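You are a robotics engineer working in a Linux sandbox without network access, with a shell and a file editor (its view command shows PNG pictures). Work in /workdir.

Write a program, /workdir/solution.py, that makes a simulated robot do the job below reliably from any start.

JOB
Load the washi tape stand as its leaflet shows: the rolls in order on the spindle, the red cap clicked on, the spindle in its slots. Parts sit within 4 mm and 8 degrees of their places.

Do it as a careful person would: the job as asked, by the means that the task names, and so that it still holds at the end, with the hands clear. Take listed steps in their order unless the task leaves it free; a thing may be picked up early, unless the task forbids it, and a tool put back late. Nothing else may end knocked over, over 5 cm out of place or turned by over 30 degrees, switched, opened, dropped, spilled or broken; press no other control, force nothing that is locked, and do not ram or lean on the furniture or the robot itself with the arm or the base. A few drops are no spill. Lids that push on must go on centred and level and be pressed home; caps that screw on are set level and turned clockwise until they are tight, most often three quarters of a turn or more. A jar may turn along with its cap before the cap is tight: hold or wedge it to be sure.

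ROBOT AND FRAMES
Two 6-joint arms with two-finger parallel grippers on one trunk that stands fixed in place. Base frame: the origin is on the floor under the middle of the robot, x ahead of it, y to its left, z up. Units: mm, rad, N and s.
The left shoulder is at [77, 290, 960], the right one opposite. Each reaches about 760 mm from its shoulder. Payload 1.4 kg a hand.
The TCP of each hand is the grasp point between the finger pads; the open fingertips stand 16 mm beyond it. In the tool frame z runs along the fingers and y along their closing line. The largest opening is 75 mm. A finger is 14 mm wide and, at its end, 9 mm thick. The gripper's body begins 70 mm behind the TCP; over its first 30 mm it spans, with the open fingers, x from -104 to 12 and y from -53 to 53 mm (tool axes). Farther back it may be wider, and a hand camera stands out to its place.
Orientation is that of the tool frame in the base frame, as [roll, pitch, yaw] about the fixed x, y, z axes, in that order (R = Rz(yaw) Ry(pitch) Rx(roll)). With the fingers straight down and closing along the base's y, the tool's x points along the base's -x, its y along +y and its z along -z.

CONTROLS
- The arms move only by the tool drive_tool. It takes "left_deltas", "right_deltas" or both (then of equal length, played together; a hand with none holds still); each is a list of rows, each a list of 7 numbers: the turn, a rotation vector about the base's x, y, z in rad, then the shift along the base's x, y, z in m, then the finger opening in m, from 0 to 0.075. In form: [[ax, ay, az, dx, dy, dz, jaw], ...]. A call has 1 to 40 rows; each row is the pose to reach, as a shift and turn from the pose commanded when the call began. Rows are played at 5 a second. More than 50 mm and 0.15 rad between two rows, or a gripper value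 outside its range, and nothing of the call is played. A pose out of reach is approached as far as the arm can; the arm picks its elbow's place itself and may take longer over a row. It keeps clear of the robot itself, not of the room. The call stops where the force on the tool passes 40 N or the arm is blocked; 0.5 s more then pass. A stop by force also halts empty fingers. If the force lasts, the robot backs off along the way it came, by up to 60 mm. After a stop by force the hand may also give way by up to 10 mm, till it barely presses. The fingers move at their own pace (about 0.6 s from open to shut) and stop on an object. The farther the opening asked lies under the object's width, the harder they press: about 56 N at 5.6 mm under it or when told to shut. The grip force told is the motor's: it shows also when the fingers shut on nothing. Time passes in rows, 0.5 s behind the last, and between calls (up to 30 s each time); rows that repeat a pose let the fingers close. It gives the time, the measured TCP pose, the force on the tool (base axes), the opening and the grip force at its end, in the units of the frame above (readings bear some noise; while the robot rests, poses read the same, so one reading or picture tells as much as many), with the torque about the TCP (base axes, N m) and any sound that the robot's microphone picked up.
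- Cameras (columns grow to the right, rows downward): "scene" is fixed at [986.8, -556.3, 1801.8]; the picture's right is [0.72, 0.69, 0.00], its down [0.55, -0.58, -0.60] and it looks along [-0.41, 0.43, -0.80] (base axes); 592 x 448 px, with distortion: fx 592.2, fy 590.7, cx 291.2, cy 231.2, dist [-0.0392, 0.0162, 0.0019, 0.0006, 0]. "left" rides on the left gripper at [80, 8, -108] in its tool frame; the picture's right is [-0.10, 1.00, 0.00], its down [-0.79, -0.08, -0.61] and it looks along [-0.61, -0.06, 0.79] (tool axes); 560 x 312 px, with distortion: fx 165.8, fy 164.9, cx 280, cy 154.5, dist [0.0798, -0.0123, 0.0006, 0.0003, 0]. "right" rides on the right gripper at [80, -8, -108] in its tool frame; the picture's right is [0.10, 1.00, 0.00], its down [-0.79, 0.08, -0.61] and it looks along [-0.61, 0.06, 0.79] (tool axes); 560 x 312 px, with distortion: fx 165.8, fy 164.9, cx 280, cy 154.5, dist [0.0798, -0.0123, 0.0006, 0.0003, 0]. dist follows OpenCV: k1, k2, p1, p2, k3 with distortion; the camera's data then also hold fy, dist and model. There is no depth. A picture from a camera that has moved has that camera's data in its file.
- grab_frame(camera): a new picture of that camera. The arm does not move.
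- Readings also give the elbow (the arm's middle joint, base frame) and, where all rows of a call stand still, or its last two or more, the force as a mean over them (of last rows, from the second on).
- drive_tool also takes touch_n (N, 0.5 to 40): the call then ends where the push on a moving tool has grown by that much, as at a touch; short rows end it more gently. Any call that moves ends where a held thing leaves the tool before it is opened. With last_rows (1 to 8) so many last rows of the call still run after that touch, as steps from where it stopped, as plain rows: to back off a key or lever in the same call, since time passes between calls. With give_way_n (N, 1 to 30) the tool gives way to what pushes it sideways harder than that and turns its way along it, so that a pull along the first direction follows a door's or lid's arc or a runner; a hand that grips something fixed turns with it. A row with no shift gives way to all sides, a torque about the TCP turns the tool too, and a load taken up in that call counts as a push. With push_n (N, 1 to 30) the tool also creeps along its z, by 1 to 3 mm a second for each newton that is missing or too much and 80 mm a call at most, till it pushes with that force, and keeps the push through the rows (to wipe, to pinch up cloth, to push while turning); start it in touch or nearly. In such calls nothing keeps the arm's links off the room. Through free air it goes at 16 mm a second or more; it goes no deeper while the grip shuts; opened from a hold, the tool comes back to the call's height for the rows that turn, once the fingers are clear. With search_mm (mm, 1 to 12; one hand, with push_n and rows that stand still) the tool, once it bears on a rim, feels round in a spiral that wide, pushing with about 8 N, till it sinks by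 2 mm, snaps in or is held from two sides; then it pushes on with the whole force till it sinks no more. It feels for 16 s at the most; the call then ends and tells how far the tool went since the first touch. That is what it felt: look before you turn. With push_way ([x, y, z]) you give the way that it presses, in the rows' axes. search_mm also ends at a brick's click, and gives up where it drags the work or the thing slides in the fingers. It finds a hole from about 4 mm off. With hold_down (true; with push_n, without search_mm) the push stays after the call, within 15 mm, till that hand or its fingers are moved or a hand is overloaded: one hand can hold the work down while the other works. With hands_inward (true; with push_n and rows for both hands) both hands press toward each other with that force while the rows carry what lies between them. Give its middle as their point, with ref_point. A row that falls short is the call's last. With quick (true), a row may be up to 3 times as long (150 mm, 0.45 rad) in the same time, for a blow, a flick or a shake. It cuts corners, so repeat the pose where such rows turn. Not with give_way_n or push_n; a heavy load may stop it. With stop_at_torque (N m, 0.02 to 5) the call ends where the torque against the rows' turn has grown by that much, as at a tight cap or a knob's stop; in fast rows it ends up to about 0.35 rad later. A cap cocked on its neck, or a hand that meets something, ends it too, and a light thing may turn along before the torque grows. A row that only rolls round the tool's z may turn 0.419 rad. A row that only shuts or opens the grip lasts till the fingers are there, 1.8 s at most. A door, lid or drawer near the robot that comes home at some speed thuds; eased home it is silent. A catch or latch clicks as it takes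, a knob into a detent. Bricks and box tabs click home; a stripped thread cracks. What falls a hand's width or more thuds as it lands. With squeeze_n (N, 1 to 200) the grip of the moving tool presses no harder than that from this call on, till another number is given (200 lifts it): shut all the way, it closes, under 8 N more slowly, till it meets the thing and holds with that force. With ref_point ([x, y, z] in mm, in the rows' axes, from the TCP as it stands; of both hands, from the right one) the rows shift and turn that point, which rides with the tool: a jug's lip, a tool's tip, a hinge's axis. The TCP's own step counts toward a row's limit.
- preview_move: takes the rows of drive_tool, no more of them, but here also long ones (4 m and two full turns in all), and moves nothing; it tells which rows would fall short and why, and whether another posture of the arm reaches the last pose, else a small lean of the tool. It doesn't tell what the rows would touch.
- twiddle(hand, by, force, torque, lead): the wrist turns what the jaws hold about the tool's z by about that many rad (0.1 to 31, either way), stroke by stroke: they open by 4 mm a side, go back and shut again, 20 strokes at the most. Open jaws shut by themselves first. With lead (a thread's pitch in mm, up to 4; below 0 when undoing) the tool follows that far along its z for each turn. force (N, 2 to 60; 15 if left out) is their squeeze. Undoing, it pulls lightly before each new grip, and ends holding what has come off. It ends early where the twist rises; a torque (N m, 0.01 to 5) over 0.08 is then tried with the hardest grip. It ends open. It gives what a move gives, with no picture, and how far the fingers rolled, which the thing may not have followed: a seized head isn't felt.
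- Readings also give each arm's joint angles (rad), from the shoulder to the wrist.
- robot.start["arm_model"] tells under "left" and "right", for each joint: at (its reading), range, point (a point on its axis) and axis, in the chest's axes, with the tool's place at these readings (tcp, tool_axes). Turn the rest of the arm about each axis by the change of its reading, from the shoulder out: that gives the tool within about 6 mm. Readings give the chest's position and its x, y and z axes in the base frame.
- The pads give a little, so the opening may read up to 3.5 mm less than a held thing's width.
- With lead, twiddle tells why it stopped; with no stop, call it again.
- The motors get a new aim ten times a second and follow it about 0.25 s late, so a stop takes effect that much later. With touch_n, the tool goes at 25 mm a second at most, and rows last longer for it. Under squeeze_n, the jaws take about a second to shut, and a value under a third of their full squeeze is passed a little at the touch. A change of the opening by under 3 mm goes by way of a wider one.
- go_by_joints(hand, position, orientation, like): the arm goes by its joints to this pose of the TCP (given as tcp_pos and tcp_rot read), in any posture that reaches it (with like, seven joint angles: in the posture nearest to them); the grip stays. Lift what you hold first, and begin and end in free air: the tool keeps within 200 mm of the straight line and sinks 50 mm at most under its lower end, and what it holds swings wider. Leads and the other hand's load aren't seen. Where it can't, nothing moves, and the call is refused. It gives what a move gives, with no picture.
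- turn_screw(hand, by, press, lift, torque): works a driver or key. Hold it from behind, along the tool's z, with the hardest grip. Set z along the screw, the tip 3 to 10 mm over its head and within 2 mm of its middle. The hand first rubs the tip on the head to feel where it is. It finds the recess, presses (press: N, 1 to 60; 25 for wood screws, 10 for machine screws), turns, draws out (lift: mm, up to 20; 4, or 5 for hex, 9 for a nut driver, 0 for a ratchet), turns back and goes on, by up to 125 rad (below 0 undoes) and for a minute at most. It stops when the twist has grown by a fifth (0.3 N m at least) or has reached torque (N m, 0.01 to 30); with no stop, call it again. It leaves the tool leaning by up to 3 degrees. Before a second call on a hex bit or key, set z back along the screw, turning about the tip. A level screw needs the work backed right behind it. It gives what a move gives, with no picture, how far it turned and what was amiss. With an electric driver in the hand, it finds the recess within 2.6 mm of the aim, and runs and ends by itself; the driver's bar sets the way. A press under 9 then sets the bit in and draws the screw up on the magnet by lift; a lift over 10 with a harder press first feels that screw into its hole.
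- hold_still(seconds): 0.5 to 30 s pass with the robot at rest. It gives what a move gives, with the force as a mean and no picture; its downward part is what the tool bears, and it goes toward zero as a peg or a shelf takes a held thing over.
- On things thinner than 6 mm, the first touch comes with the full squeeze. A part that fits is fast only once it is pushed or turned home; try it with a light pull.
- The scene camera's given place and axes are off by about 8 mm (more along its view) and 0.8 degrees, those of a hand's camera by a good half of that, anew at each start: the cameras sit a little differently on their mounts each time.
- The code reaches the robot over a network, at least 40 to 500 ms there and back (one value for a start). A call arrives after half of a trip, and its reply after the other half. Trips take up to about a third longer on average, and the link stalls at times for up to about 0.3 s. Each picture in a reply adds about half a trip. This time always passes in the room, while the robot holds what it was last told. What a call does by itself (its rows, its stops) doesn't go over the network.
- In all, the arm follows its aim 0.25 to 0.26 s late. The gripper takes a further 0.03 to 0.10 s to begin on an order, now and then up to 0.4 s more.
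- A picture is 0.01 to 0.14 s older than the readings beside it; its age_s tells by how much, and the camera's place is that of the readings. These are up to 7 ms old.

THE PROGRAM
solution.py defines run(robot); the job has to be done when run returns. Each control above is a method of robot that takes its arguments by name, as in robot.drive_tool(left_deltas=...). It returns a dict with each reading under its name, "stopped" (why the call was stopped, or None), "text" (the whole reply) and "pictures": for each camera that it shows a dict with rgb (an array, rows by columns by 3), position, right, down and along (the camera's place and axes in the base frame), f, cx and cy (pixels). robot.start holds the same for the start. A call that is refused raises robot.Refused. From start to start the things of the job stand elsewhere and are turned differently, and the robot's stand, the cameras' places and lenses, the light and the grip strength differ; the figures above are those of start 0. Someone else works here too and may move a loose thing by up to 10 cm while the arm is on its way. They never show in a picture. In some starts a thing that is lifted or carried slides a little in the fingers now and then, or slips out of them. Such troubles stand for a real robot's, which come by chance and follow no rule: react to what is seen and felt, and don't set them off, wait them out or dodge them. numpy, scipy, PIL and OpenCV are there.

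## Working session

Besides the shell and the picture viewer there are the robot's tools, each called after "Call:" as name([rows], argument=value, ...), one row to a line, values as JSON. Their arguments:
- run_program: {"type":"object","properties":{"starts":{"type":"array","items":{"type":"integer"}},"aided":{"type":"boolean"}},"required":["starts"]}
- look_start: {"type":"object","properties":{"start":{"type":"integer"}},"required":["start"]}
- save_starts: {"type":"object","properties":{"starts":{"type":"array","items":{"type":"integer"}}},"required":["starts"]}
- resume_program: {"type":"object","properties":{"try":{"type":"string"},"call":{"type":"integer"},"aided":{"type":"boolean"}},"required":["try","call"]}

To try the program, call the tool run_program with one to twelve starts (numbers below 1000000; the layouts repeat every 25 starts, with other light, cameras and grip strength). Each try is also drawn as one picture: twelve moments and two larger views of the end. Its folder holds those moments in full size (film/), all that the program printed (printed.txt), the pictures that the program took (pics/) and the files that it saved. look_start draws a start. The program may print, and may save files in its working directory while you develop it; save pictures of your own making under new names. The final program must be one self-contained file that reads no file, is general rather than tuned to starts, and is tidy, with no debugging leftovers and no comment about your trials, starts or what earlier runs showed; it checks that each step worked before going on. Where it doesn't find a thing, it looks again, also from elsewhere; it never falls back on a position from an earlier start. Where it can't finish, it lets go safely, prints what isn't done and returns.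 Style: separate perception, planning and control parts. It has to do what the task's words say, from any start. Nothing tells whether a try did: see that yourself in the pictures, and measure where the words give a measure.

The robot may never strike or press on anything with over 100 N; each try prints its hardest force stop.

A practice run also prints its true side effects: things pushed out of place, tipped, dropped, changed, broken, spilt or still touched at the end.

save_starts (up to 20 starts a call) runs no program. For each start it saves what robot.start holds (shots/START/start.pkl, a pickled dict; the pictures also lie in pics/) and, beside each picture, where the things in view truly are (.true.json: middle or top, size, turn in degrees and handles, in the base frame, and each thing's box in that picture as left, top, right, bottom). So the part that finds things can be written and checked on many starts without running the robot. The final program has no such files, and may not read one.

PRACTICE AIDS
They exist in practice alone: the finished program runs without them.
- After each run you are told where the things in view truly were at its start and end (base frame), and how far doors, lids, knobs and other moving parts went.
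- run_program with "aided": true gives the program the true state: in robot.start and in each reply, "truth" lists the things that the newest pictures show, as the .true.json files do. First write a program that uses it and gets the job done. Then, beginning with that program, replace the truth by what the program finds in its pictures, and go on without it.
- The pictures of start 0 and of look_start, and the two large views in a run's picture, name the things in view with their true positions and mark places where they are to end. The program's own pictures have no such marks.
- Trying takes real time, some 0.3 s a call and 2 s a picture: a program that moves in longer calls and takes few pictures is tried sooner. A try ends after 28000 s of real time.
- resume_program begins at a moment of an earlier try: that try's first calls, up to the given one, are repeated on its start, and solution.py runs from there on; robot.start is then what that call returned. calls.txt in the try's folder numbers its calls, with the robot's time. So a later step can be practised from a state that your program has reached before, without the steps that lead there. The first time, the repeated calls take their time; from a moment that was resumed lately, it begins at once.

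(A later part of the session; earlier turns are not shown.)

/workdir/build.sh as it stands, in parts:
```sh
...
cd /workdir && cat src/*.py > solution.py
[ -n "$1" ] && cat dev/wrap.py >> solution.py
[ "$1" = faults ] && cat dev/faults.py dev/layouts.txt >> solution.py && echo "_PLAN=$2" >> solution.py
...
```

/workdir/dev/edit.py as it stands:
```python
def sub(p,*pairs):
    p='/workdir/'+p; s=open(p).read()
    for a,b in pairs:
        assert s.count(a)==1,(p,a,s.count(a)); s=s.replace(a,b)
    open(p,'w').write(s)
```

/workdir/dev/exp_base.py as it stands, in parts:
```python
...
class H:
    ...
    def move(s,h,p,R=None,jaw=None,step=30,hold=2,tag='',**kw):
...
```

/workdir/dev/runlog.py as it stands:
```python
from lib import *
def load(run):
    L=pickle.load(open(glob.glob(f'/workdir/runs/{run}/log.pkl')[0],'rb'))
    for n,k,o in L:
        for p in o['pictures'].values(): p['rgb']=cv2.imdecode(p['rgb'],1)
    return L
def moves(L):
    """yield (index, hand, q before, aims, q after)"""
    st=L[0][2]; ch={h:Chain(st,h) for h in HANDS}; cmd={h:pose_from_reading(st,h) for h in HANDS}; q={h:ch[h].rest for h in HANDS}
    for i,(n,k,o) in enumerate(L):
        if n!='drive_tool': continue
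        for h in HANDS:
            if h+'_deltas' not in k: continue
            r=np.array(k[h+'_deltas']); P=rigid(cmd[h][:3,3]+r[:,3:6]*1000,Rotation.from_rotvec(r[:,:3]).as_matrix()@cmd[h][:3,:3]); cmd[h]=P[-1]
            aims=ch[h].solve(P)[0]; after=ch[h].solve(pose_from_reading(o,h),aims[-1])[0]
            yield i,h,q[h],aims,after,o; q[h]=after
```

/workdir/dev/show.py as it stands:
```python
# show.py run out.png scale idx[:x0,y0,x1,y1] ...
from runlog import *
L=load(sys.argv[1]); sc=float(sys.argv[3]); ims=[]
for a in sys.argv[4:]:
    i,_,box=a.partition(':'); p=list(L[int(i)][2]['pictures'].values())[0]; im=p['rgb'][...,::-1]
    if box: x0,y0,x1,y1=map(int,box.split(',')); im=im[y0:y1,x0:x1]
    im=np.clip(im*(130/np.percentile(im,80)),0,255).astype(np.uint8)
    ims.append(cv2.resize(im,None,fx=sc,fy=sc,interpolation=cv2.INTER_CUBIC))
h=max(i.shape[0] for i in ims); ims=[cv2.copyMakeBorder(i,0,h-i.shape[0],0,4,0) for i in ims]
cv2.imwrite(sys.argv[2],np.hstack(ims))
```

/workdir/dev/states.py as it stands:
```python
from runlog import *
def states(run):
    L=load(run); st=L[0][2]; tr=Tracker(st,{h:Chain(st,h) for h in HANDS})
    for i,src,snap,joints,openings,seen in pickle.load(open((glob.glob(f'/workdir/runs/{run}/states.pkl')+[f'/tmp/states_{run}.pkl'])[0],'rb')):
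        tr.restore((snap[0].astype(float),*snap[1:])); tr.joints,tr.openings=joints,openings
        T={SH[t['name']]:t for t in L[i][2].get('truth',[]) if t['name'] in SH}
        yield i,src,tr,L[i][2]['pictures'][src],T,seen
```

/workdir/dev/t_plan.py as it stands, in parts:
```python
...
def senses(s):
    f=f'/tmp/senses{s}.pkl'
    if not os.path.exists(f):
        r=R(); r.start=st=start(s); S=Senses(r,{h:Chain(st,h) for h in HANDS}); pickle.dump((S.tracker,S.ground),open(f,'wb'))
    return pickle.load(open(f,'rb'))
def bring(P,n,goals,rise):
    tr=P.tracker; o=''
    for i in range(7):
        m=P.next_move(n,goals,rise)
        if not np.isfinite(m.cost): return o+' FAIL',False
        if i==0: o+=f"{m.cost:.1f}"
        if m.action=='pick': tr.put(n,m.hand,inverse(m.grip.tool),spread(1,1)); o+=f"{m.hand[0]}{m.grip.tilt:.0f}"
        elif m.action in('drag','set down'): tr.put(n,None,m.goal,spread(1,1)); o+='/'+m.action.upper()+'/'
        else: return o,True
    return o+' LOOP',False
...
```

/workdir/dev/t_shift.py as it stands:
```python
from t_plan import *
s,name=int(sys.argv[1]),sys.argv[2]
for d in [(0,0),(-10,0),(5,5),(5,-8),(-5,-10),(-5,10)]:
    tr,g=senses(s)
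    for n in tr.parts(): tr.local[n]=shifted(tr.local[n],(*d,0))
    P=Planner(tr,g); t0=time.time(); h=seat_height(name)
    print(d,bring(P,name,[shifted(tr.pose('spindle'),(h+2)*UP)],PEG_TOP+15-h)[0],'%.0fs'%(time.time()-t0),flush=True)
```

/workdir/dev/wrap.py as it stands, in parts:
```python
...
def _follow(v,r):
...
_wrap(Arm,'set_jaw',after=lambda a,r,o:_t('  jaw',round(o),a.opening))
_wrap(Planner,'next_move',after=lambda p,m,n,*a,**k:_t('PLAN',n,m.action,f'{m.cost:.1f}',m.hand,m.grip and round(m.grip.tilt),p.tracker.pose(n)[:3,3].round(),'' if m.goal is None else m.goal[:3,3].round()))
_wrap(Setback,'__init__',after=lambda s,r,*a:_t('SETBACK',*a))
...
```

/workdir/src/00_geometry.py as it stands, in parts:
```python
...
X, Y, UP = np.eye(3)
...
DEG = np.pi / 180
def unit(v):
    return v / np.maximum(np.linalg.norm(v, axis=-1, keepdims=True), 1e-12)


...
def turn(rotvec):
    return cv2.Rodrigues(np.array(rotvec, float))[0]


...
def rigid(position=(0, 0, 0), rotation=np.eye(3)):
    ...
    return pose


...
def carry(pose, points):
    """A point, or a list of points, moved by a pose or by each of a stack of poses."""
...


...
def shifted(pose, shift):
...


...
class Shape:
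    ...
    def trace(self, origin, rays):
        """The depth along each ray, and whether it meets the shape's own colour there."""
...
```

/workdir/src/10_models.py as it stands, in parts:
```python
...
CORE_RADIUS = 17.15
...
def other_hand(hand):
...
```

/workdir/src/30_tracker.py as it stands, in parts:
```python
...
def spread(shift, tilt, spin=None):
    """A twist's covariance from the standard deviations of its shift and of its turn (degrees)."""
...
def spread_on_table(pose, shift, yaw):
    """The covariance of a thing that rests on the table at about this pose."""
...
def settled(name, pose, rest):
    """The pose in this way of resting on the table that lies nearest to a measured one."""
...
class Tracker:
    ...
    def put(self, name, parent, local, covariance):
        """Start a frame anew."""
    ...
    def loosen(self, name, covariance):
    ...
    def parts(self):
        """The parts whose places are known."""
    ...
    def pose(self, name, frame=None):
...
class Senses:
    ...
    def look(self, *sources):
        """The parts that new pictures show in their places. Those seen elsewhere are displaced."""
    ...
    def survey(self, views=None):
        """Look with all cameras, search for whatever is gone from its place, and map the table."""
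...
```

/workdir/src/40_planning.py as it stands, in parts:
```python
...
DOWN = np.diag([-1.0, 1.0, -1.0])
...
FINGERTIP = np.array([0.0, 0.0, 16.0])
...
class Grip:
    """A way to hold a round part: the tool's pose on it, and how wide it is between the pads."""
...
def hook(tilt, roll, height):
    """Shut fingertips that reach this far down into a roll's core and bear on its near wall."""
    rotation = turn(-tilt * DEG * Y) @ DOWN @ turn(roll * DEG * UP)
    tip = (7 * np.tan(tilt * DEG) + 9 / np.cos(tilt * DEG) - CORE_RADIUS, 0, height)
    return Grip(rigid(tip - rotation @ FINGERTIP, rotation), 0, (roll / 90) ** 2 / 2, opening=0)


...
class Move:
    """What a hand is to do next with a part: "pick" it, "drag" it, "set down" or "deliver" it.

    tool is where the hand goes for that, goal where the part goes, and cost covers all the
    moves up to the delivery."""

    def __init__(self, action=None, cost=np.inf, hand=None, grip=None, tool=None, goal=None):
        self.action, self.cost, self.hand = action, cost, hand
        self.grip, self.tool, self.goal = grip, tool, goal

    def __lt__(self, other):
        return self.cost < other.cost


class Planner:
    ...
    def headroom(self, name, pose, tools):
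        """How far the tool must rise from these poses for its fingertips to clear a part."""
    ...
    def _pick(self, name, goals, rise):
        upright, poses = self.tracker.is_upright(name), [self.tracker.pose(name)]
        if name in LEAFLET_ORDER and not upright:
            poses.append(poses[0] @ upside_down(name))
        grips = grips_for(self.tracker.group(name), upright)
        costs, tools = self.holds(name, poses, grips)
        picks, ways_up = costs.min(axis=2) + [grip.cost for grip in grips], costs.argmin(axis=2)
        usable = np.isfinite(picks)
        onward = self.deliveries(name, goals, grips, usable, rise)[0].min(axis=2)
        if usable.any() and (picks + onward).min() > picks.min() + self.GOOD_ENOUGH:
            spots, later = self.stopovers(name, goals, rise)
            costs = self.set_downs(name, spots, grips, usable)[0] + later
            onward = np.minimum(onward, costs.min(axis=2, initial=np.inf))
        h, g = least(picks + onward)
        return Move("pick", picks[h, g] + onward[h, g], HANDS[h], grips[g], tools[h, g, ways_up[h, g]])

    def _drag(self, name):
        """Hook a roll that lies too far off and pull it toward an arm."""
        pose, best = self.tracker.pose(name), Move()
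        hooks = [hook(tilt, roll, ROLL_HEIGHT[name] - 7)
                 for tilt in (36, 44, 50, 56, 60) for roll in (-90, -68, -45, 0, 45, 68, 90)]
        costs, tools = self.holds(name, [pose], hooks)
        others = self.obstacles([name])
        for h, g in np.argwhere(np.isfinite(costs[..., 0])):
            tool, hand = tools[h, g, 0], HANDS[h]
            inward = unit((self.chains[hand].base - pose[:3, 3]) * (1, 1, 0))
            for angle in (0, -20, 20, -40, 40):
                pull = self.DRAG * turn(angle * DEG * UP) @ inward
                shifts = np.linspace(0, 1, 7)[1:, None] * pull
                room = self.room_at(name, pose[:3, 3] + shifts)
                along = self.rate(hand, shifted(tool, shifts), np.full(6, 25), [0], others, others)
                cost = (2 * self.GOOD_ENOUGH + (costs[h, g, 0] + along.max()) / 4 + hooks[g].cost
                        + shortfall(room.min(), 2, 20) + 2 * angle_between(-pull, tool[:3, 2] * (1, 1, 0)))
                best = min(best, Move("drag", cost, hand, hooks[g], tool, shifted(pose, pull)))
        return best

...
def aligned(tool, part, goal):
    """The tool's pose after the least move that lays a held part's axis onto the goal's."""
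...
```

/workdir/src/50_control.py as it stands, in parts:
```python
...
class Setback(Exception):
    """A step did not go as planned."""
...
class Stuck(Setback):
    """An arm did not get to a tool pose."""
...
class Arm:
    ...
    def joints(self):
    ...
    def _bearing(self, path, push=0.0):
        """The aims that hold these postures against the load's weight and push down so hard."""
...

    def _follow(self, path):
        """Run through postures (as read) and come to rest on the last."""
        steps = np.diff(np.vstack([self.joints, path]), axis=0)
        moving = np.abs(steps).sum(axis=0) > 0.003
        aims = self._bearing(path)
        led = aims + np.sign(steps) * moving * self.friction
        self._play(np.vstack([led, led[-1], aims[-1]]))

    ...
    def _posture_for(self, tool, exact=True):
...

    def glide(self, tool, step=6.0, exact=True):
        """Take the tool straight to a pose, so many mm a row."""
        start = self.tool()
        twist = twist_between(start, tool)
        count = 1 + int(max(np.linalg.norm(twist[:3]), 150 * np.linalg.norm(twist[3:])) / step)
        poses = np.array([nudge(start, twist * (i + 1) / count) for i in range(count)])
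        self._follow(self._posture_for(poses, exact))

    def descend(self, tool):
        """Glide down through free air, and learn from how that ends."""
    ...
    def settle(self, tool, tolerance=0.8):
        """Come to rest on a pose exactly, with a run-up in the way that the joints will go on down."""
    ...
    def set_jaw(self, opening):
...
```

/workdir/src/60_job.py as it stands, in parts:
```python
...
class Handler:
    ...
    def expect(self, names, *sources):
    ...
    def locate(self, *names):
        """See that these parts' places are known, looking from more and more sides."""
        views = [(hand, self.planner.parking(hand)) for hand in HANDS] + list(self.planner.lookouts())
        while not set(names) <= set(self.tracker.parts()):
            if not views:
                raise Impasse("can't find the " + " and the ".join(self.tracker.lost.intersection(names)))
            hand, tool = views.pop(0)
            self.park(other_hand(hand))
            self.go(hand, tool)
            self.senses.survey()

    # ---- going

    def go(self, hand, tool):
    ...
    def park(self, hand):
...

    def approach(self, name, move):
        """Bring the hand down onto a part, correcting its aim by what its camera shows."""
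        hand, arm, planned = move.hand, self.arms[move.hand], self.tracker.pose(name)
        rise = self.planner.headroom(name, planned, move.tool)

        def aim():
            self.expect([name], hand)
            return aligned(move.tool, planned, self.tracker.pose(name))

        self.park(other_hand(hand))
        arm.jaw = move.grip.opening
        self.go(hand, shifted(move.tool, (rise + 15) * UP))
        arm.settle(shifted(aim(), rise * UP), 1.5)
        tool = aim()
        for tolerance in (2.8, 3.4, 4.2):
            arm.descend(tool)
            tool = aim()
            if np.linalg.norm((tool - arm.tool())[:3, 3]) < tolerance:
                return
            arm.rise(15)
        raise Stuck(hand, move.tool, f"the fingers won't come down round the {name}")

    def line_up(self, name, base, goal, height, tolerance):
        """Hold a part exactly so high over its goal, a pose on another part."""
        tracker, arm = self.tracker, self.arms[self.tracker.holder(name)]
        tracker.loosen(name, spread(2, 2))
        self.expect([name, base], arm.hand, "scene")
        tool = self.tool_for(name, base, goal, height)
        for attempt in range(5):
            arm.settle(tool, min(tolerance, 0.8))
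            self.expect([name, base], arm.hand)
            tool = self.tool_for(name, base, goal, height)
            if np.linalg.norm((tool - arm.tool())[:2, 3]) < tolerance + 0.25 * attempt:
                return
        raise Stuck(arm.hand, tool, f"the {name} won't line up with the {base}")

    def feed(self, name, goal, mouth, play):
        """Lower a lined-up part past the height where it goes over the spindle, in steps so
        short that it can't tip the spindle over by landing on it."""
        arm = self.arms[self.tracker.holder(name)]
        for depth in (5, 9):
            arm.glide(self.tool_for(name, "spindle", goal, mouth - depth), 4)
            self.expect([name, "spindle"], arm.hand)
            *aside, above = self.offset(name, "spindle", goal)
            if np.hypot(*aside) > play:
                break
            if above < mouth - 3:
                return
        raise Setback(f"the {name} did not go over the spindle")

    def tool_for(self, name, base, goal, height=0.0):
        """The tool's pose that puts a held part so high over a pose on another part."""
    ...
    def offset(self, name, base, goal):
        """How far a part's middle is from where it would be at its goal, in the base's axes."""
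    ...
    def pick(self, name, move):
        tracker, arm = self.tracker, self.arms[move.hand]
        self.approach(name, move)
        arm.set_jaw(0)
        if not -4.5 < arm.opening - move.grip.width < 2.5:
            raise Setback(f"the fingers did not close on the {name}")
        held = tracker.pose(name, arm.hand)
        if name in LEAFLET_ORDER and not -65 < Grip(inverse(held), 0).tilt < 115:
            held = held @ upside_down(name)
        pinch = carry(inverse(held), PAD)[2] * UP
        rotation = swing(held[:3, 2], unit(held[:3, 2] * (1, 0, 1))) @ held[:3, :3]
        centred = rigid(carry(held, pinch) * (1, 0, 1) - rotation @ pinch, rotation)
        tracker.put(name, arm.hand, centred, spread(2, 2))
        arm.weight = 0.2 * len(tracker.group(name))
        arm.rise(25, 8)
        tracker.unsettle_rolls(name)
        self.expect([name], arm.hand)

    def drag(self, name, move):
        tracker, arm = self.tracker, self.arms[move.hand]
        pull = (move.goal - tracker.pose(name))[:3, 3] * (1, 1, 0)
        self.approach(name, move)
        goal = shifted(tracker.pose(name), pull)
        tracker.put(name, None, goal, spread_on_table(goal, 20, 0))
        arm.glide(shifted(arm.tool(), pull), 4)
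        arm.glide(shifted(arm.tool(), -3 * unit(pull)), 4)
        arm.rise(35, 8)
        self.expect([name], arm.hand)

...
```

```bash
cd /workdir && grep -n "PLAN\|SETBACK\|SURVEY\|find" runs/021_start45/trace.txt | cut -c1-170 | sed -n '8,200p' | grep -v SURVEY | head -60; tail -32 runs/021_start45/trace.txt | cut -c1-200
```

```text
67:[70] SETBACK the left arm did not get there: the fingers won't come down round the teal
73:[75] PLAN teal drag 12.5 left 33 [703. -47. 730.] [655. -21. 730.]
87:[90] SETBACK the left arm did not get there: the fingers won't come down round the teal
93:[95] PLAN teal drag 13.3 left 0 [703. -47. 730.] [649. -39. 730.]
107:[110] SETBACK the left arm did not get there: the fingers won't come down round the teal
113:[115]   find teal  True [716. -56. 730.]
115:[115] PLAN teal drag 12.0 right 29 [716. -56. 730.] [ 688. -104.  730.]
130:[131] SETBACK the right arm did not get there: the fingers won't come down round the teal
136:[136] PLAN teal drag 12.2 right 24 [715. -58. 730.] [ 688. -106.  730.]
150:[151] SETBACK the right arm did not get there: the fingers won't come down round the teal
156:[156]   find teal  True [701. -62. 730.]
158:[156] PLAN teal drag 15.0 right 0 [701. -62. 730.] [ 674. -110.  730.]
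172:[171] SETBACK the right arm did not get there: the fingers won't come down round the teal
178:[176] PLAN teal drag 14.9 left 0 [698. -63. 730.] [650. -35. 730.]
184:[183]   find stand  False [ 577. -114.  730.]
188:[186]   find teal  True [701. -60. 730.]
196:[193] SETBACK the left arm did not get there: the fingers won't come down round the teal
202:[198] PLAN teal drag 16.1 left 0 [700. -58. 730.] [652. -31. 730.]
207:[204]   find stand  False [ 576. -113.  730.]
217:[213]   find teal  True [706. -59. 730.]
219:[214] SETBACK the left arm did not get there: the fingers won't come down round the teal
225:[219] PLAN teal drag 15.6 right 24 [705. -58. 730.] [ 678. -106.  730.]
240:[234] SETBACK the right arm did not get there: the fingers won't come down round the teal
246:[239] PLAN teal drag 17.0 right 0 [704. -58. 730.] [ 677. -106.  730.]
249:[241]   find stand  False [ 576. -114.  730.]
252:[245]   find stand  False [ 576. -114.  730.]
262:[254] SETBACK the right arm did not get there: the fingers won't come down round the teal
268:[259] PLAN teal drag 14.9 right 34 [704. -59. 730.] [ 677. -107.  730.]
276:[268] SETBACK the teal is not where it should be
282:[273] PLAN teal drag 14.9 right 34 [704. -60. 730.] [ 677. -107.  730.]
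288:[279]   find stand  False [ 576. -115.  730.]
290:[280] SETBACK the teal is not where it should be
296:[285] PLAN teal drag 14.9 right 34 [704. -60. 730.] [ 677. -108.  730.]
304:[294] SETBACK the teal is not where it should be
310:[299] PLAN teal drag 14.9 right 34 [704. -60. 730.] [ 677. -108.  730.]
318:[307] SETBACK the teal is not where it should be
324:[312] PLAN teal pick 5.8 right 46 [704. -60. 730.] 
335:[324] SETBACK the teal is not where it should be
341:[329] PLAN teal pick 5.7 right 46 [704. -60. 730.] 
351:[340] PLAN teal deliver 0.0 right 44 [703. -64. 754.] [341. -31. 764.]
365:[357] PLAN pink pick 0.6 right 12 [453. -19. 730.] 
375:[368] PLAN pink deliver 0.3 right 13 [456. -17. 756.] [341. -30. 789.]
389:[381] PLAN blue pick 0.6 left 12 [397. -93. 730.] 
400:[393] PLAN blue deliver 2.2 left 12 [394. -92. 753.] [341. -31. 804.]
412:[406] PLAN cap pick 0.1 left 20 [553.  96. 730.] 
425:[420] PLAN cap deliver 0.2 left 22 [554.  96. 754.] [341. -31. 825.]
449:[452] PLAN spindle pick 0.5 right -46 [341. -29. 730.] 
466:[469] PLAN spindle deliver 0.1 right -46 [333. -31. 750.] [612. -73. 775.]
468:[470] SETBACK the right arm did not get there: stopped in row 8 (right hand): the held thing left the tool; the commanded pose is now the measured one
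471:[474]   find spindle tumbled True [774. 185. 748.]
472:[474]   find cap tumbled False [784.  92. 753.]
474:[474] PLAN spindle pick inf left -90 [774. 185. 748.] 
475:[474] SETBACK no way found to take the spindle to its place
[449]   press 0 miss [0.6 2.1 0.8] [ 0.7 -0.5  0.1] F [-0.5, 1.4, 1.4] snap
[450]   jaw 40 39.9
[451]   glide miss [ 0.5 -0.6  2.5] [-0.  -0.1 -0.1] F [1.1, -0.7, -0.5]
[452]   look left  st69 ca89 ye52 te80 pi71 bl74
[452] PLAN spindle pick 0.5 right -46 [341. -29. 730.] 
[453]   travel left 2 [ 237.  316. 1016.] miss [-2.8  0.8  1. ] [ 0.5  0.5 -0. ] F [-1.1, -0.6, -1.6]
[454]   travel right 2 [353. -35. 888.] miss [6.9 0.5 1.9] [ 0.2 -2.1  0.4] F [2.3, 0.8, -0.5]
[455]   look right ca90 te0!0.1 bl39
[457]   settle miss [0.1 0.9 0.4] [ 0.1 -0.4  0.1] F [-2.8, -1.2, -0.2]
[458]   look right ca90 bl53
[459]   glide miss [8.3 3.1 4. ] [ 0.5 -1.3 -0.1] F [0.1, 1.2, 1.3]
[460]   look right ca97 te0!0.1 bl53
[461]   glide miss [-2.4 -0.6 -1. ] [-0.3  0.9  0. ] F [0.1, 0.0, 0.2]
[462]   glide miss [-3.  -1.3 -2.3] [-0.4  0.8  0.1] F [-0.7, 0.4, 0.4]
[463]   look right ca95 te0!0.1 bl62
[464]   glide miss [-3.1 -1.4 -0.2] [-0.3  0.8  0. ] F [-2.0, -0.5, 0.8]
[465]   glide miss [5.  2.5 0.5] [ 0.3 -1.   0.3] F [1.5, 0.2, -0.7]
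[466]   look right ca91 te0!0.1 bl61
[467]   jaw 0 50.4
[468]   glide miss [-5.6 -2.5 -2.4] [-0.7  1.7 -0.1] F [0.9, 0.3, -1.6]
[469]   look right ca90 te0!0.1 bl70 | spindle-stand [-239.5   83.8   43.2] tilt 2 grip -46 [-35.  -1.  47.] TRUE [-237.   86.   43.] tilt 2/0
[469] PLAN spindle deliver 0.1 right -46 [333. -31. 750.] [612. -73. 775.]
[470]    ODD drive_tool stopped in row 8 (right hand): the held thing left the tool; the commanded pose is now the measured one {}
[470] SETBACK the right arm did not get there: stopped in row 8 (right hand): the held thing left the tool; the commanded pose is now the measured one
[474]   look scene st89
[474]   look left  st43
[474]   find spindle tumbled True [774. 185. 748.]
[474]   find cap tumbled False [784.  92. 753.]
[474] SURVEY st(574, -114, 760) sp(779, 132, 751)/87 lost 
[474] PLAN spindle pick inf left -90 [774. 185. 748.] 
[474] SETBACK no way found to take the spindle to its place
[477]   travel right 2 [ 234. -315. 1015.] miss [-5.9 -0.1  0.5] [-0.1  0.9 -0. ] F [-1.9, 0.3, -1.8]
```

```bash
cd /workdir/dev && python3 show.py 021_start45 a.png 3 41:200,100,360,260 43:200,100,360,260 63:200,100,360,260 && python3 - <<'EOF'
from states import *
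for i,src,tr,pic,T,seen in states('021_start45'):
    if i<100 and i>30 and src=='left' and 'teal' in T:
        h=tr.pose('left'); tip=carry(h,FINGERTIP); te=tr.pose('teal')[:3,3]
        print(i,'tip-roll',(tip-te).round(1),'est',te.round(1),'true',T['teal']['centre'],T['teal'].get('tilt'),'q',tr.joints['left'].round(2),'dir',h[:3,2].round(2),'y',h[:3,1].round(2))
EOF
```

```text
37 tip-roll [11.4 -6.3 50.9] est [701.7 -44.1 730. ] true [693.0, -52.0, 742.0] 0 q [0.5  1.45 0.6  0.17 1.79 1.72] dir [ 0.8  -0.14 -0.58] y [-0.57  0.09 -0.82]
41 tip-roll [12.  -4.8 53.8] est [701.5 -44.  730. ] true [693.0, -50.0, 742.0] 0 q [0.5  1.41 0.7  0.06 1.8  1.7 ] dir [ 0.82 -0.15 -0.55] y [-0.54  0.09 -0.84]
43 tip-roll [10.8 -3.7 25.7] est [701.6 -44.2 730. ] true [694.0, -51.0, 742.0] 0 q [0.5  1.48 0.69 0.01 1.8  1.7 ] dir [ 0.83 -0.15 -0.54] y [-0.53  0.09 -0.84]
46 tip-roll [12.9 -3.3 24.7] est [701.8 -44.6 730. ] true [696.0, -51.0, 742.0] 0 q [0.5  1.49 0.65 0.03 1.8  1.7 ] dir [ 0.83 -0.15 -0.54] y [-0.54  0.09 -0.84]
49 tip-roll [11.3 -1.9 24.5] est [701.9 -44.9 730. ] true [697.0, -52.0, 742.0] 0 q [0.5  1.48 0.67 0.02 1.8  1.7 ] dir [ 0.83 -0.15 -0.55] y [-0.54  0.09 -0.84]
54 tip-roll [ 3.8  0.3 56.2] est [702.2 -44.8 730. ] true [694.0, -50.0, 742.0] 0 q [0.5  1.36 0.77 0.09 1.8  1.7 ] dir [ 0.81 -0.14 -0.57] y [-0.56  0.11 -0.82]
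57 tip-roll [ 5.1 -4.1 45.7] est [702.3 -45.  730. ] true [694.0, -50.0, 742.0] 0 q [0.46 1.43 0.67 0.04 1.63 1.19] dir [ 0.8  -0.29 -0.53] y [-0.33  0.53 -0.78]
61 tip-roll [10.2 -2.8 38.3] est [702.4 -45.1 730. ] true [694.0, -51.0, 742.0] 0 q [0.46 1.46 0.65 0.   1.63 1.2 ] dir [ 0.81 -0.29 -0.51] y [-0.31  0.51 -0.8 ]
63 tip-roll [14.6 -4.5 26. ] est [702.7 -45.8 729.9] true [697.0, -52.0, 742.0] 0 q [ 0.46  1.53  0.57 -0.02  1.63  1.2 ] dir [ 0.82 -0.3  -0.48] y [-0.29  0.51 -0.81]
66 tip-roll [17.3 -4.7 28.4] est [702.9 -46.3 729.9] true [699.0, -53.0, 742.0] 0 q [ 0.46  1.55  0.54 -0.01  1.63  1.2 ] dir [ 0.83 -0.3  -0.47] y [-0.28  0.5  -0.82]
69 tip-roll [17.1 -3.2 25.6] est [702.9 -46.5 729.9] true [701.0, -55.0, 742.0] 0 q [ 0.46  1.55  0.55 -0.02  1.63  1.2 ] dir [ 0.83 -0.3  -0.48] y [-0.29  0.5  -0.82]
74 tip-roll [12.2 -1.7 57.5] est [703.  -46.8 729.9] true [700.0, -54.0, 742.0] 0 q [0.46 1.43 0.62 0.05 1.63 1.2 ] dir [ 0.81 -0.3  -0.51] y [-0.31  0.52 -0.8 ]
77 tip-roll [11.4 -4.5 58.7] est [703.  -47.  729.9] true [700.0, -54.0, 742.0] 0 q [0.47 1.43 0.63 0.03 1.64 1.21] dir [ 0.81 -0.3  -0.5 ] y [-0.3   0.51 -0.8 ]
81 tip-roll [ 9.4 -4.5 39.3] est [703.1 -47.1 729.9] true [698.0, -54.0, 742.0] 0 q [0.47 1.47 0.62 0.01 1.65 1.22] dir [ 0.81 -0.3  -0.51] y [-0.31  0.51 -0.8 ]
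83 tip-roll [14.  -5.9 25.6] est [703.1 -47.3 729.9] true [702.0, -56.0, 742.0] 0 q [ 0.47  1.55  0.54 -0.01  1.65  1.22] dir [ 0.82 -0.3  -0.49] y [-0.3   0.5  -0.81]
86 tip-roll [14.7 -5.7 25.7] est [703.2 -47.3 729.9] true [702.0, -56.0, 742.0] 0 q [ 0.47  1.55  0.54 -0.01  1.65  1.22] dir [ 0.82 -0.3  -0.48] y [-0.29  0.5  -0.81]
89 tip-roll [15.4 -5.4 25.6] est [703.2 -47.4 729.9] true [705.0, -58.0, 742.0] 0 q [ 0.47  1.56  0.53 -0.01  1.65  1.22] dir [ 0.82 -0.3  -0.48] y [-0.29  0.5  -0.81]
94 tip-roll [12.  -3.3 58.3] est [703.1 -47.3 729.9] true [705.0, -57.0, 742.0] 0 q [0.47 1.45 0.59 0.06 1.65 1.22] dir [ 0.81 -0.29 -0.51] y [-0.31  0.52 -0.79]
97 tip-roll [ 3.8  3.4 38.9] est [703.1 -47.3 729.9] true [705.0, -57.0, 742.0] 0 q [0.51 1.42 0.69 0.09 1.82 1.74] dir [ 0.8  -0.12 -0.59] y [-0.58  0.12 -0.81]
```

View /workdir/dev/a.png

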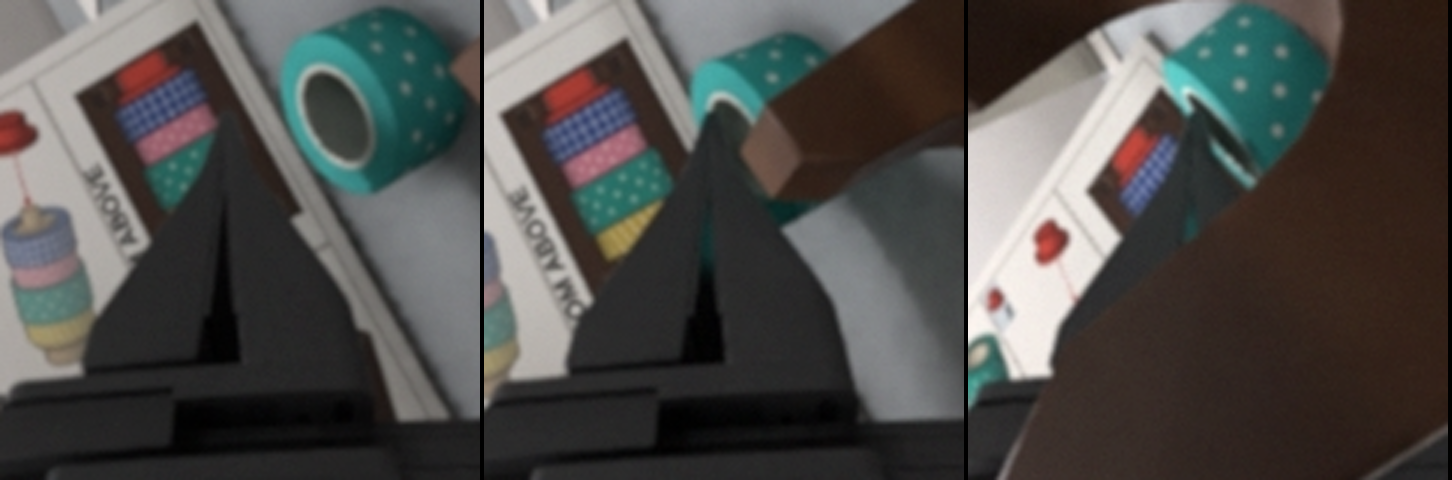

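```bash
cd /workdir && for s in 50 65 67; do echo "== $s"; grep -B7 -A1 "SETBACK the .*\(did not\|reach\)" runs/021_start$s/trace.txt | sed 's/look \(left\|right\) .*| /L /; s/look scene.*| /S /' | cut -c1-170; done
```

```text
== 50
[89]   S blue-spindle [ 1.8  0.7 86.5] tilt 0 grip 20 [ 5.  0. 20.] TRUE [ 2.  0. 87.] tilt 0/0
[91]   settle miss [ 0.1  0.2 -0.8] [ 0.1  0.  -0.1] F [0.4, -0.6, -0.4]
[92]   L blue-spindle [-0.  -0.4 66.9] tilt 0 grip 20 [ 5.  0. 19.] TRUE [ 0. -1. 68.] tilt 0/0
[93]   glide miss [ 0.9 -0.6  3.2] [-0.  -0.1  0.1] F [0.4, -0.1, 1.6]
[94]   L blue-spindle [ 0.8 -0.9 49.1] tilt 0 grip 21 [ 5.  0. 19.] TRUE [ 1. -2. 50.] tilt 0/0
[95]   glide miss [ 1.  -0.9  6.8] [-0.  -0.2  0. ] F [0.9, -0.4, 3.7]
[96]   L blue-spindle [ 0.9 -0.8 48.5] tilt 0 grip 21 [ 5.  0. 19.] TRUE [ 1. -2. 49.] tilt 0/0
[96] SETBACK the blue did not go over the spindle
[98]   glide miss [ 0.3 -0.3 -1.4] [-0.  -0.2 -0.1] F [-0.8, -0.7, -1.1]
== 65
[0] SURVEY st(477, 35, 760) sp(603, 111, 783) ca(511, 200, 738) ye(591, -53, 737) te(555, -184, 742) pi(350, 3, 737) bl(668, -10, 739) lost 
[0] PLAN yellow pick 2.2 left 41 [591. -54. 730.] 
[1]   travel right 2 [ 241. -316. 1015.] miss [ 1.2 -1.3  0.3] [-0.1 -0.6 -0.3] F [-0.8, -1.0, -1.4]
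[2]   travel left 2 [586. -46. 789.] miss [-2.2  2.6 -0.6] [0.2 0.7 0.2] F [-2.4, 2.6, 0.0]
[3]   look left  ye91 te87 bl80
[6]   settle miss [ 0.7  1.3 -3. ] [0.3 0.4 0. ] F [-3.1, 1.1, 0.2]
[7]   look left  ye86 te84 bl79
[7] SETBACK the left arm did not get there: it is out of reach
[9]   glide miss [-16.7   8.7 -33. ] [ 2.4  4.1 -0.1] F [-0.3, -0.8, -1.0]
--
[145]   L blue-spindle [-1.8 -2.2 60. ] tilt 1 grip 50 [11. -0. 16.] TRUE [-2. -2. 61.] tilt 1/0
[148]   settle miss [-0.7 -0.3  2.4] [ 0.1 -0.2 -0. ] F [-5.7, -4.7, -0.2]
[149]   L blue-spindle [-0.5 -0.5 70.1] tilt 0 grip 50 [11. -0. 16.] TRUE [-1.  0. 71.] tilt 0/0
[150]   glide miss [1.3 1.1 6.9] [ 0.2 -0.4 -0.1] F [-0.3, 0.2, 0.1]
[151]   L blue-spindle [ 1.4  1.5 52.7] tilt 1 grip 50 [11. -0. 16.] TRUE [ 1.  2. 53.] tilt 0/0
[152]   glide miss [1.  1.6 6.9] [ 0.4 -0.2 -0. ] F [-4.7, -3.1, -0.3]
[153]   L blue-spindle [ 1.1  1.3 48.7] tilt 0 grip 50 [11. -0. 16.] TRUE [ 1.  2. 49.] tilt 0/1
[153] SETBACK the blue did not go over the spindle
[155]   glide miss [ 0.3  0.8 -3.6] [ 0.1 -0.1  0.2] F [4.3, 3.6, 0.7]
--
[199]   S cap-spindle [ 0.7  0.  83.6] tilt 1 grip 29 [ 6. -1. 24.] TRUE [ 0.  1. 84.] tilt 2/0
[202]   settle miss [-0.8 -1.   2.3] [-0.2 -0.2 -0. ] F [2.1, 0.4, 0.3]
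[203]   L cap-spindle [-0.4 -1.1 69. ] tilt 1 grip 29 [ 6. -1. 24.] TRUE [-1. -1. 69.] tilt 1/0
[206]   settle miss [ 1.2 -0.2 -3. ] [0.  0.2 0.1] F [-2.3, 0.3, -1.5]
[207]   L cap-spindle [ 0.5  0.8 63.2] tilt 0 grip 28 [ 6. -1. 24.] TRUE [ 0.  1. 63.] tilt 0/0
[208]   glide miss [ 2.4 -0.5  6.6] [-0.4 -0.7 -0.2] F [1.2, -1.0, 1.2]
[209]   L cap-spindle [ 2.6 -1.3 63.5] tilt 1 grip 28 [ 6. -1. 24.] TRUE [ 2. -1. 63.] tilt 1/0
[209] SETBACK the cap did not go over the spindle
[211]   glide miss [-0.4 -0.1 -8.9] [ 0.2  0.6 -0.1] F [-0.4, -0.2, -1.7]
== 67
[47]   S teal-spindle [-1.   3.9 91.8] tilt 1 grip 12 [ 4. -0. 24.] TRUE [-1.  4. 93.] tilt 1/0
[50]   settle miss [-0.2  1.2  1.5] [ 0.1 -0.4  0. ] F [-1.3, -1.1, -1.3]
[51]   L teal-spindle [ 0.1  0.5 71.3] tilt 1 grip 12 [ 4. -0. 24.] TRUE [ 0.  1. 72.] tilt 0/0
[52]   glide miss [1.3 1.  7. ] [ 0.5 -0.8  0. ] F [-4.4, -3.1, -0.3]
[53]   L teal-spindle [ 2.1  2.2 55.5] tilt 0 grip 12 [ 4. -0. 25.] TRUE [ 1.  2. 57.] tilt 1/0
[54]   glide miss [2.7 2.  9.4] [ 0.4 -1.  -0.1] F [-3.4, -2.2, 0.7]
[55]   L teal-spindle [ 3.   2.7 53.8] tilt 1 grip 12 [ 4. -0. 25.] TRUE [ 2.  2. 55.] tilt 1/0
[55] SETBACK the teal did not go over the spindle
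[57]   glide miss [-1.4 -0.3 -1.9] [-0.1  0.2  0. ] F [-3.9, -2.8, -1.3]
```

```bash
cd /workdir && python3 - <<'EOF'
import sys; sys.path.insert(0,'dev')
from edit import sub
sub('src/40_planning.py',
('''    """Shut fingertips that reach this far down into a roll's core and bear on its near wall."""
    rotation = turn(-tilt * DEG * Y) @ DOWN @ turn(roll * DEG * UP)
    tip = (7 * np.tan(tilt * DEG) + 9 / np.cos(tilt * DEG) - CORE_RADIUS, 0, height)
    return Grip(rigid(tip - rotation @ FINGERTIP, rotation), 0, (roll / 90) ** 2 / 2, opening=0)
''','''    """Shut fingertips that dip this far into a roll's core and bear on its near rim."""
    rotation = turn(-tilt * DEG * Y) @ DOWN @ turn(roll * DEG * UP)
    tip = (-CORE_RADIUS / 4, 0, height)
    return Grip(rigid(tip - rotation @ FINGERTIP, rotation), 0, (roll / 90) ** 2 / 2, opening=0)
'''),
('''    tool is where the hand goes for that, goal where the part goes, and cost covers all the
    moves up to the delivery."""

    def __init__(self, action=None, cost=np.inf, hand=None, grip=None, tool=None, goal=None):
        self.action, self.cost, self.hand = action, cost, hand
        self.grip, self.tool, self.goal = grip, tool, goal
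''','''    tool is where the hand goes for that, part is the part's pose there, and pull is how far it
    is dragged. cost covers all the moves up to the delivery."""

    def __init__(self, action=None, cost=np.inf, hand=None, grip=None, tool=None, part=None, pull=None):
        self.action, self.cost, self.hand = action, cost, hand
        self.grip, self.tool, self.part, self.pull = grip, tool, part, pull
'''),
('tools[h, g, ways_up[h, g]])','tools[h, g, ways_up[h, g]],\n                    poses[0])'),
('ROLL_HEIGHT[name] - 7)','ROLL_HEIGHT[name] - 4)'),
('tool, shifted(pose, pull)))','tool, pose, pull))'))
sub('src/50_control.py',
('''    def _follow(self, path):
        """Run through postures (as read) and come to rest on the last."""''','''    def _follow(self, path, push=0.0):
        """Run through postures (as read) and come to rest on the last."""'''),
('aims = self._bearing(path)','aims = self._bearing(path, push)'),
('''step=6.0, exact=True):
        """Take the tool straight to a pose, so many mm a row."""''','''step=6.0, exact=True, push=0.0):
        """Take the tool straight to a pose, so many mm a row, bearing down with this force."""'''),
('self._follow(self._posture_for(poses, exact))','self._follow(self._posture_for(poses, exact), push)'))
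s=open('src/60_job.py').read()
a=s.index('    def approach(self'); b=s.index('    def line_up(self')
s=s[:a]+'''    def aim(self, name, move):
        """A move's tool pose, corrected by where the hand's camera now shows the part."""
        self.expect([name], move.hand)
        return aligned(move.tool, move.part, self.tracker.pose(name))

    def hover(self, name, move):
        """Bring the hand to rest right above the pose that it is to take on a part."""
        arm, rise = self.arms[move.hand], self.planner.headroom(name, move.part, move.tool)
        self.park(other_hand(move.hand))
        arm.jaw = move.grip.opening
        self.go(move.hand, shifted(move.tool, (rise + 15) * UP))
        arm.settle(shifted(self.aim(name, move), rise * UP), 1.5)

    def straddle(self, name, move):
        """Bring the open fingers down round a part."""
        self.hover(name, move)
        arm, tool = self.arms[move.hand], self.aim(name, move)
        for tolerance in (2.8, 3.6, 4.6):
            arm.descend(tool)
            self.tracker.loosen(name, spread_on_table(move.part, 1, 0))
            tool = self.aim(name, move)
            if np.linalg.norm((tool - arm.tool())[:3, 3]) < tolerance:
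                return
            arm.rise(20)
        raise Stuck(move.hand, move.tool, f"the fingers won't come down round the {name}")

'''+s[b:]
s=s.replace('move.goal','move.part')
open('src/60_job.py','w').write(s)
sub('src/60_job.py',
('''        self.approach(name, move)
        arm.set_jaw(0)''','''        self.straddle(name, move)
        arm.set_jaw(0)'''),
('''        tracker, arm = self.tracker, self.arms[move.hand]
        pull = (move.part - tracker.pose(name))[:3, 3] * (1, 1, 0)
        self.approach(name, move)
        goal = shifted(tracker.pose(name), pull)
        tracker.put(name, None, goal, spread_on_table(goal, 20, 0))
        arm.glide(shifted(arm.tool(), pull), 4)
        arm.glide(shifted(arm.tool(), -3 * unit(pull)), 4)
        arm.rise(35, 8)
''','''        """Bear lightly on a roll's rim and pull it nearer."""
        tracker, arm = self.tracker, self.arms[move.hand]
        self.hover(name, move)
        tool = self.aim(name, move)
        goal = shifted(tracker.pose(name), move.pull)
        tracker.put(name, None, goal, spread_on_table(goal, 20, 0))
        arm.glide(tool, 4, push=1.0)
        arm.glide(shifted(tool, move.pull), 4, push=1.5)
        arm.rise(40, 8)
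'''),
('''        for depth in (5, 9):
            arm.glide(self.tool_for(name, "spindle", goal, mouth - depth), 4)
            self.expect([name, "spindle"], arm.hand)
            *aside, above = self.offset(name, "spindle", goal)
            if np.hypot(*aside) > play:
                break
            if above < mouth - 3:
                return
        raise Setback(f"the {name} did not go over the spindle")
''','''        for depth in (5, 9, 13, 17):
            arm.glide(self.tool_for(name, "spindle", goal, mouth - depth), 4)
            *aside, above = self.offset(name, "spindle", goal)
            if np.hypot(*aside) > play or above < mouth - 4.5:
                break
        self.expect([name, "spindle"], arm.hand)
        *aside, above = self.offset(name, "spindle", goal)
        if np.hypot(*aside) > play or above > mouth - 2.5:
            raise Setback(f"the {name} did not go over the spindle")
'''),
('''        self.senses.survey()

    def steps_left''','''        for name in self.tracker.parts():
            if self.tracker.parent[name] is None:
                self.tracker.loosen(name, spread_on_table(self.tracker.pose(name), 2, 1))
        self.senses.survey()

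    def steps_left'''))
sub('dev/wrap.py',("'' if m.goal is None else m.goal[:3,3].round()","'' if m.part is None else m.part[:3,3].round(),'' if m.pull is None else (m.pull.round(),Grip(m.grip.tool,0).tool[2,:3].round(2))"))
sub('dev/t_plan.py',("tr.put(n,None,m.goal,spread(1,1))","tr.put(n,None,settled(n,shifted(m.part,0 if m.pull is None else m.pull),np.eye(4)),spread(1,1))"))
EOF
cd dev && python3 t_shift.py 20 teal && python3 t_plan.py 7 9 && grep -c "look.*" ../runs/021_start50/trace.txt; cd ..; python3 - <<'EOF'
import glob,re,collections
c=collections.Counter()
for f in glob.glob('runs/021_*/trace.txt'):
    if '45' in f: continue
    L=open(f).read().split('PLAN')
    for b in L:
        if ' pick ' in b.split('\n')[0] and 'jaw 0' in b: c[b.split('jaw 0')[0].count('glide')]+=1
print(c)
EOF
```

```text
(0, 0) 8.9/DRAG/l53 6s
(-10, 0) 8.8/DRAG/l46 8s
(5, 5) 8.9/DRAG/l53 5s
(5, -8) 9.0/DRAG/l53 4s
(-5, -10) 8.9/DRAG/l50 7s
(-5, 10) 8.8/DRAG/l46 7s
7  ye 0.4l28 te 0.4r28 pi 0.5l20 bl 0.7l20 ca 0.3l12 | 0.8l-46 21s
9  ye 9.4/DRAG/r46 te 0.0r20 pi 0.5l20 bl 0.5r12 ca 0.1l12 | 0.7r-46 21s
73
Counter({1: 56, 3: 9, 5: 3})
```

```bash
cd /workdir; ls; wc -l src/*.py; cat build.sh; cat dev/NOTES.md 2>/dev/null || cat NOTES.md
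```

```text
NOTES.md
build.sh
dev
pics
runs
shots
solution.py
src
src_bak1
src_bak2
src_bak3
start0
   218 src/00_geometry.py
   210 src/10_models.py
   319 src/20_vision.py
   476 src/30_tracker.py
   451 src/40_planning.py
   178 src/50_control.py
   386 src/60_job.py
  2238 total
#!/bin/sh
# ./build.sh dev  -> with logging wrapper ; ./build.sh faults "{layout:[(kind,part,..)]}" ; ./build.sh -> clean final program
cd /workdir && cat src/*.py > solution.py
[ -n "$1" ] && cat dev/wrap.py >> solution.py
[ "$1" = faults ] && cat dev/faults.py dev/layouts.txt >> solution.py && echo "_PLAN=$2" >> solution.py
python3 -c "compile(open('solution.py').read(),'s','exec')" && wc -l solution.py
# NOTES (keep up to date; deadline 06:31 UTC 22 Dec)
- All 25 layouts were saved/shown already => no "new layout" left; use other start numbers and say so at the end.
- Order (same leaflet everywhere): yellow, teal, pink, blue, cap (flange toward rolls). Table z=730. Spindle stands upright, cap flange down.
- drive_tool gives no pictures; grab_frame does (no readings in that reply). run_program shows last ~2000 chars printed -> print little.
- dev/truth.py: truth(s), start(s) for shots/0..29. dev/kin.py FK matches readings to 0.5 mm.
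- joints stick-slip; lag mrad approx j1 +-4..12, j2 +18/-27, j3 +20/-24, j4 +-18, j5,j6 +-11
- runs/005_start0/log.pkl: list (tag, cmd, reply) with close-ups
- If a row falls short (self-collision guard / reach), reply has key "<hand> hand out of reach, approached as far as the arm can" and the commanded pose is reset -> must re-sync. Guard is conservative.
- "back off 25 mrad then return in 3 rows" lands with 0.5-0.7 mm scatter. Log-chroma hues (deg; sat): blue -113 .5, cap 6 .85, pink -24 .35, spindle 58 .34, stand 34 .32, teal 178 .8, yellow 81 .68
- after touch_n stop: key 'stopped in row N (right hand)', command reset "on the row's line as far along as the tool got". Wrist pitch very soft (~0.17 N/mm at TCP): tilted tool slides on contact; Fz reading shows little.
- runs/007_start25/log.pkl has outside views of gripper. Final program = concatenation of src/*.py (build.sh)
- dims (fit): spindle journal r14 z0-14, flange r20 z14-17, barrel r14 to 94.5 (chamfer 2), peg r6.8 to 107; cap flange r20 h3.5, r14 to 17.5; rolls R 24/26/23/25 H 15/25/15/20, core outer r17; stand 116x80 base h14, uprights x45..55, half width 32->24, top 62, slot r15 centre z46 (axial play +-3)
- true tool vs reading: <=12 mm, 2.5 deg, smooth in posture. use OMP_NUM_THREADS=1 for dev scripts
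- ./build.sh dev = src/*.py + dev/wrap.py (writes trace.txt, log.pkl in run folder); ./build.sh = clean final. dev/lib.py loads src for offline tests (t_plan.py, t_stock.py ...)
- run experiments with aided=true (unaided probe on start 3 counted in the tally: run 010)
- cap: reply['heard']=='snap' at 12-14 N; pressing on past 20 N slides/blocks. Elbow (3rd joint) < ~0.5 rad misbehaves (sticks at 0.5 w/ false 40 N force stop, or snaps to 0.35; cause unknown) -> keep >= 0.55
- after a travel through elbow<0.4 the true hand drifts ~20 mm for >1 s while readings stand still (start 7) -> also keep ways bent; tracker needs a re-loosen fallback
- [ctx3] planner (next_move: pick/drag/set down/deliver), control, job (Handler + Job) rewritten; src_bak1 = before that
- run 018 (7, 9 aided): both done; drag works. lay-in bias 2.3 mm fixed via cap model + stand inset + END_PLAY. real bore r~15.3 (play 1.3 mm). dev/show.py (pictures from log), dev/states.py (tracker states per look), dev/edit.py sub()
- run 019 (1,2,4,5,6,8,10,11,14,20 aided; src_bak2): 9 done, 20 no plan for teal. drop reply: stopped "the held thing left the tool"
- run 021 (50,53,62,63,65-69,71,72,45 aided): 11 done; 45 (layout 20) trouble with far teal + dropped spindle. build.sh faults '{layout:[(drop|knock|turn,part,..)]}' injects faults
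```

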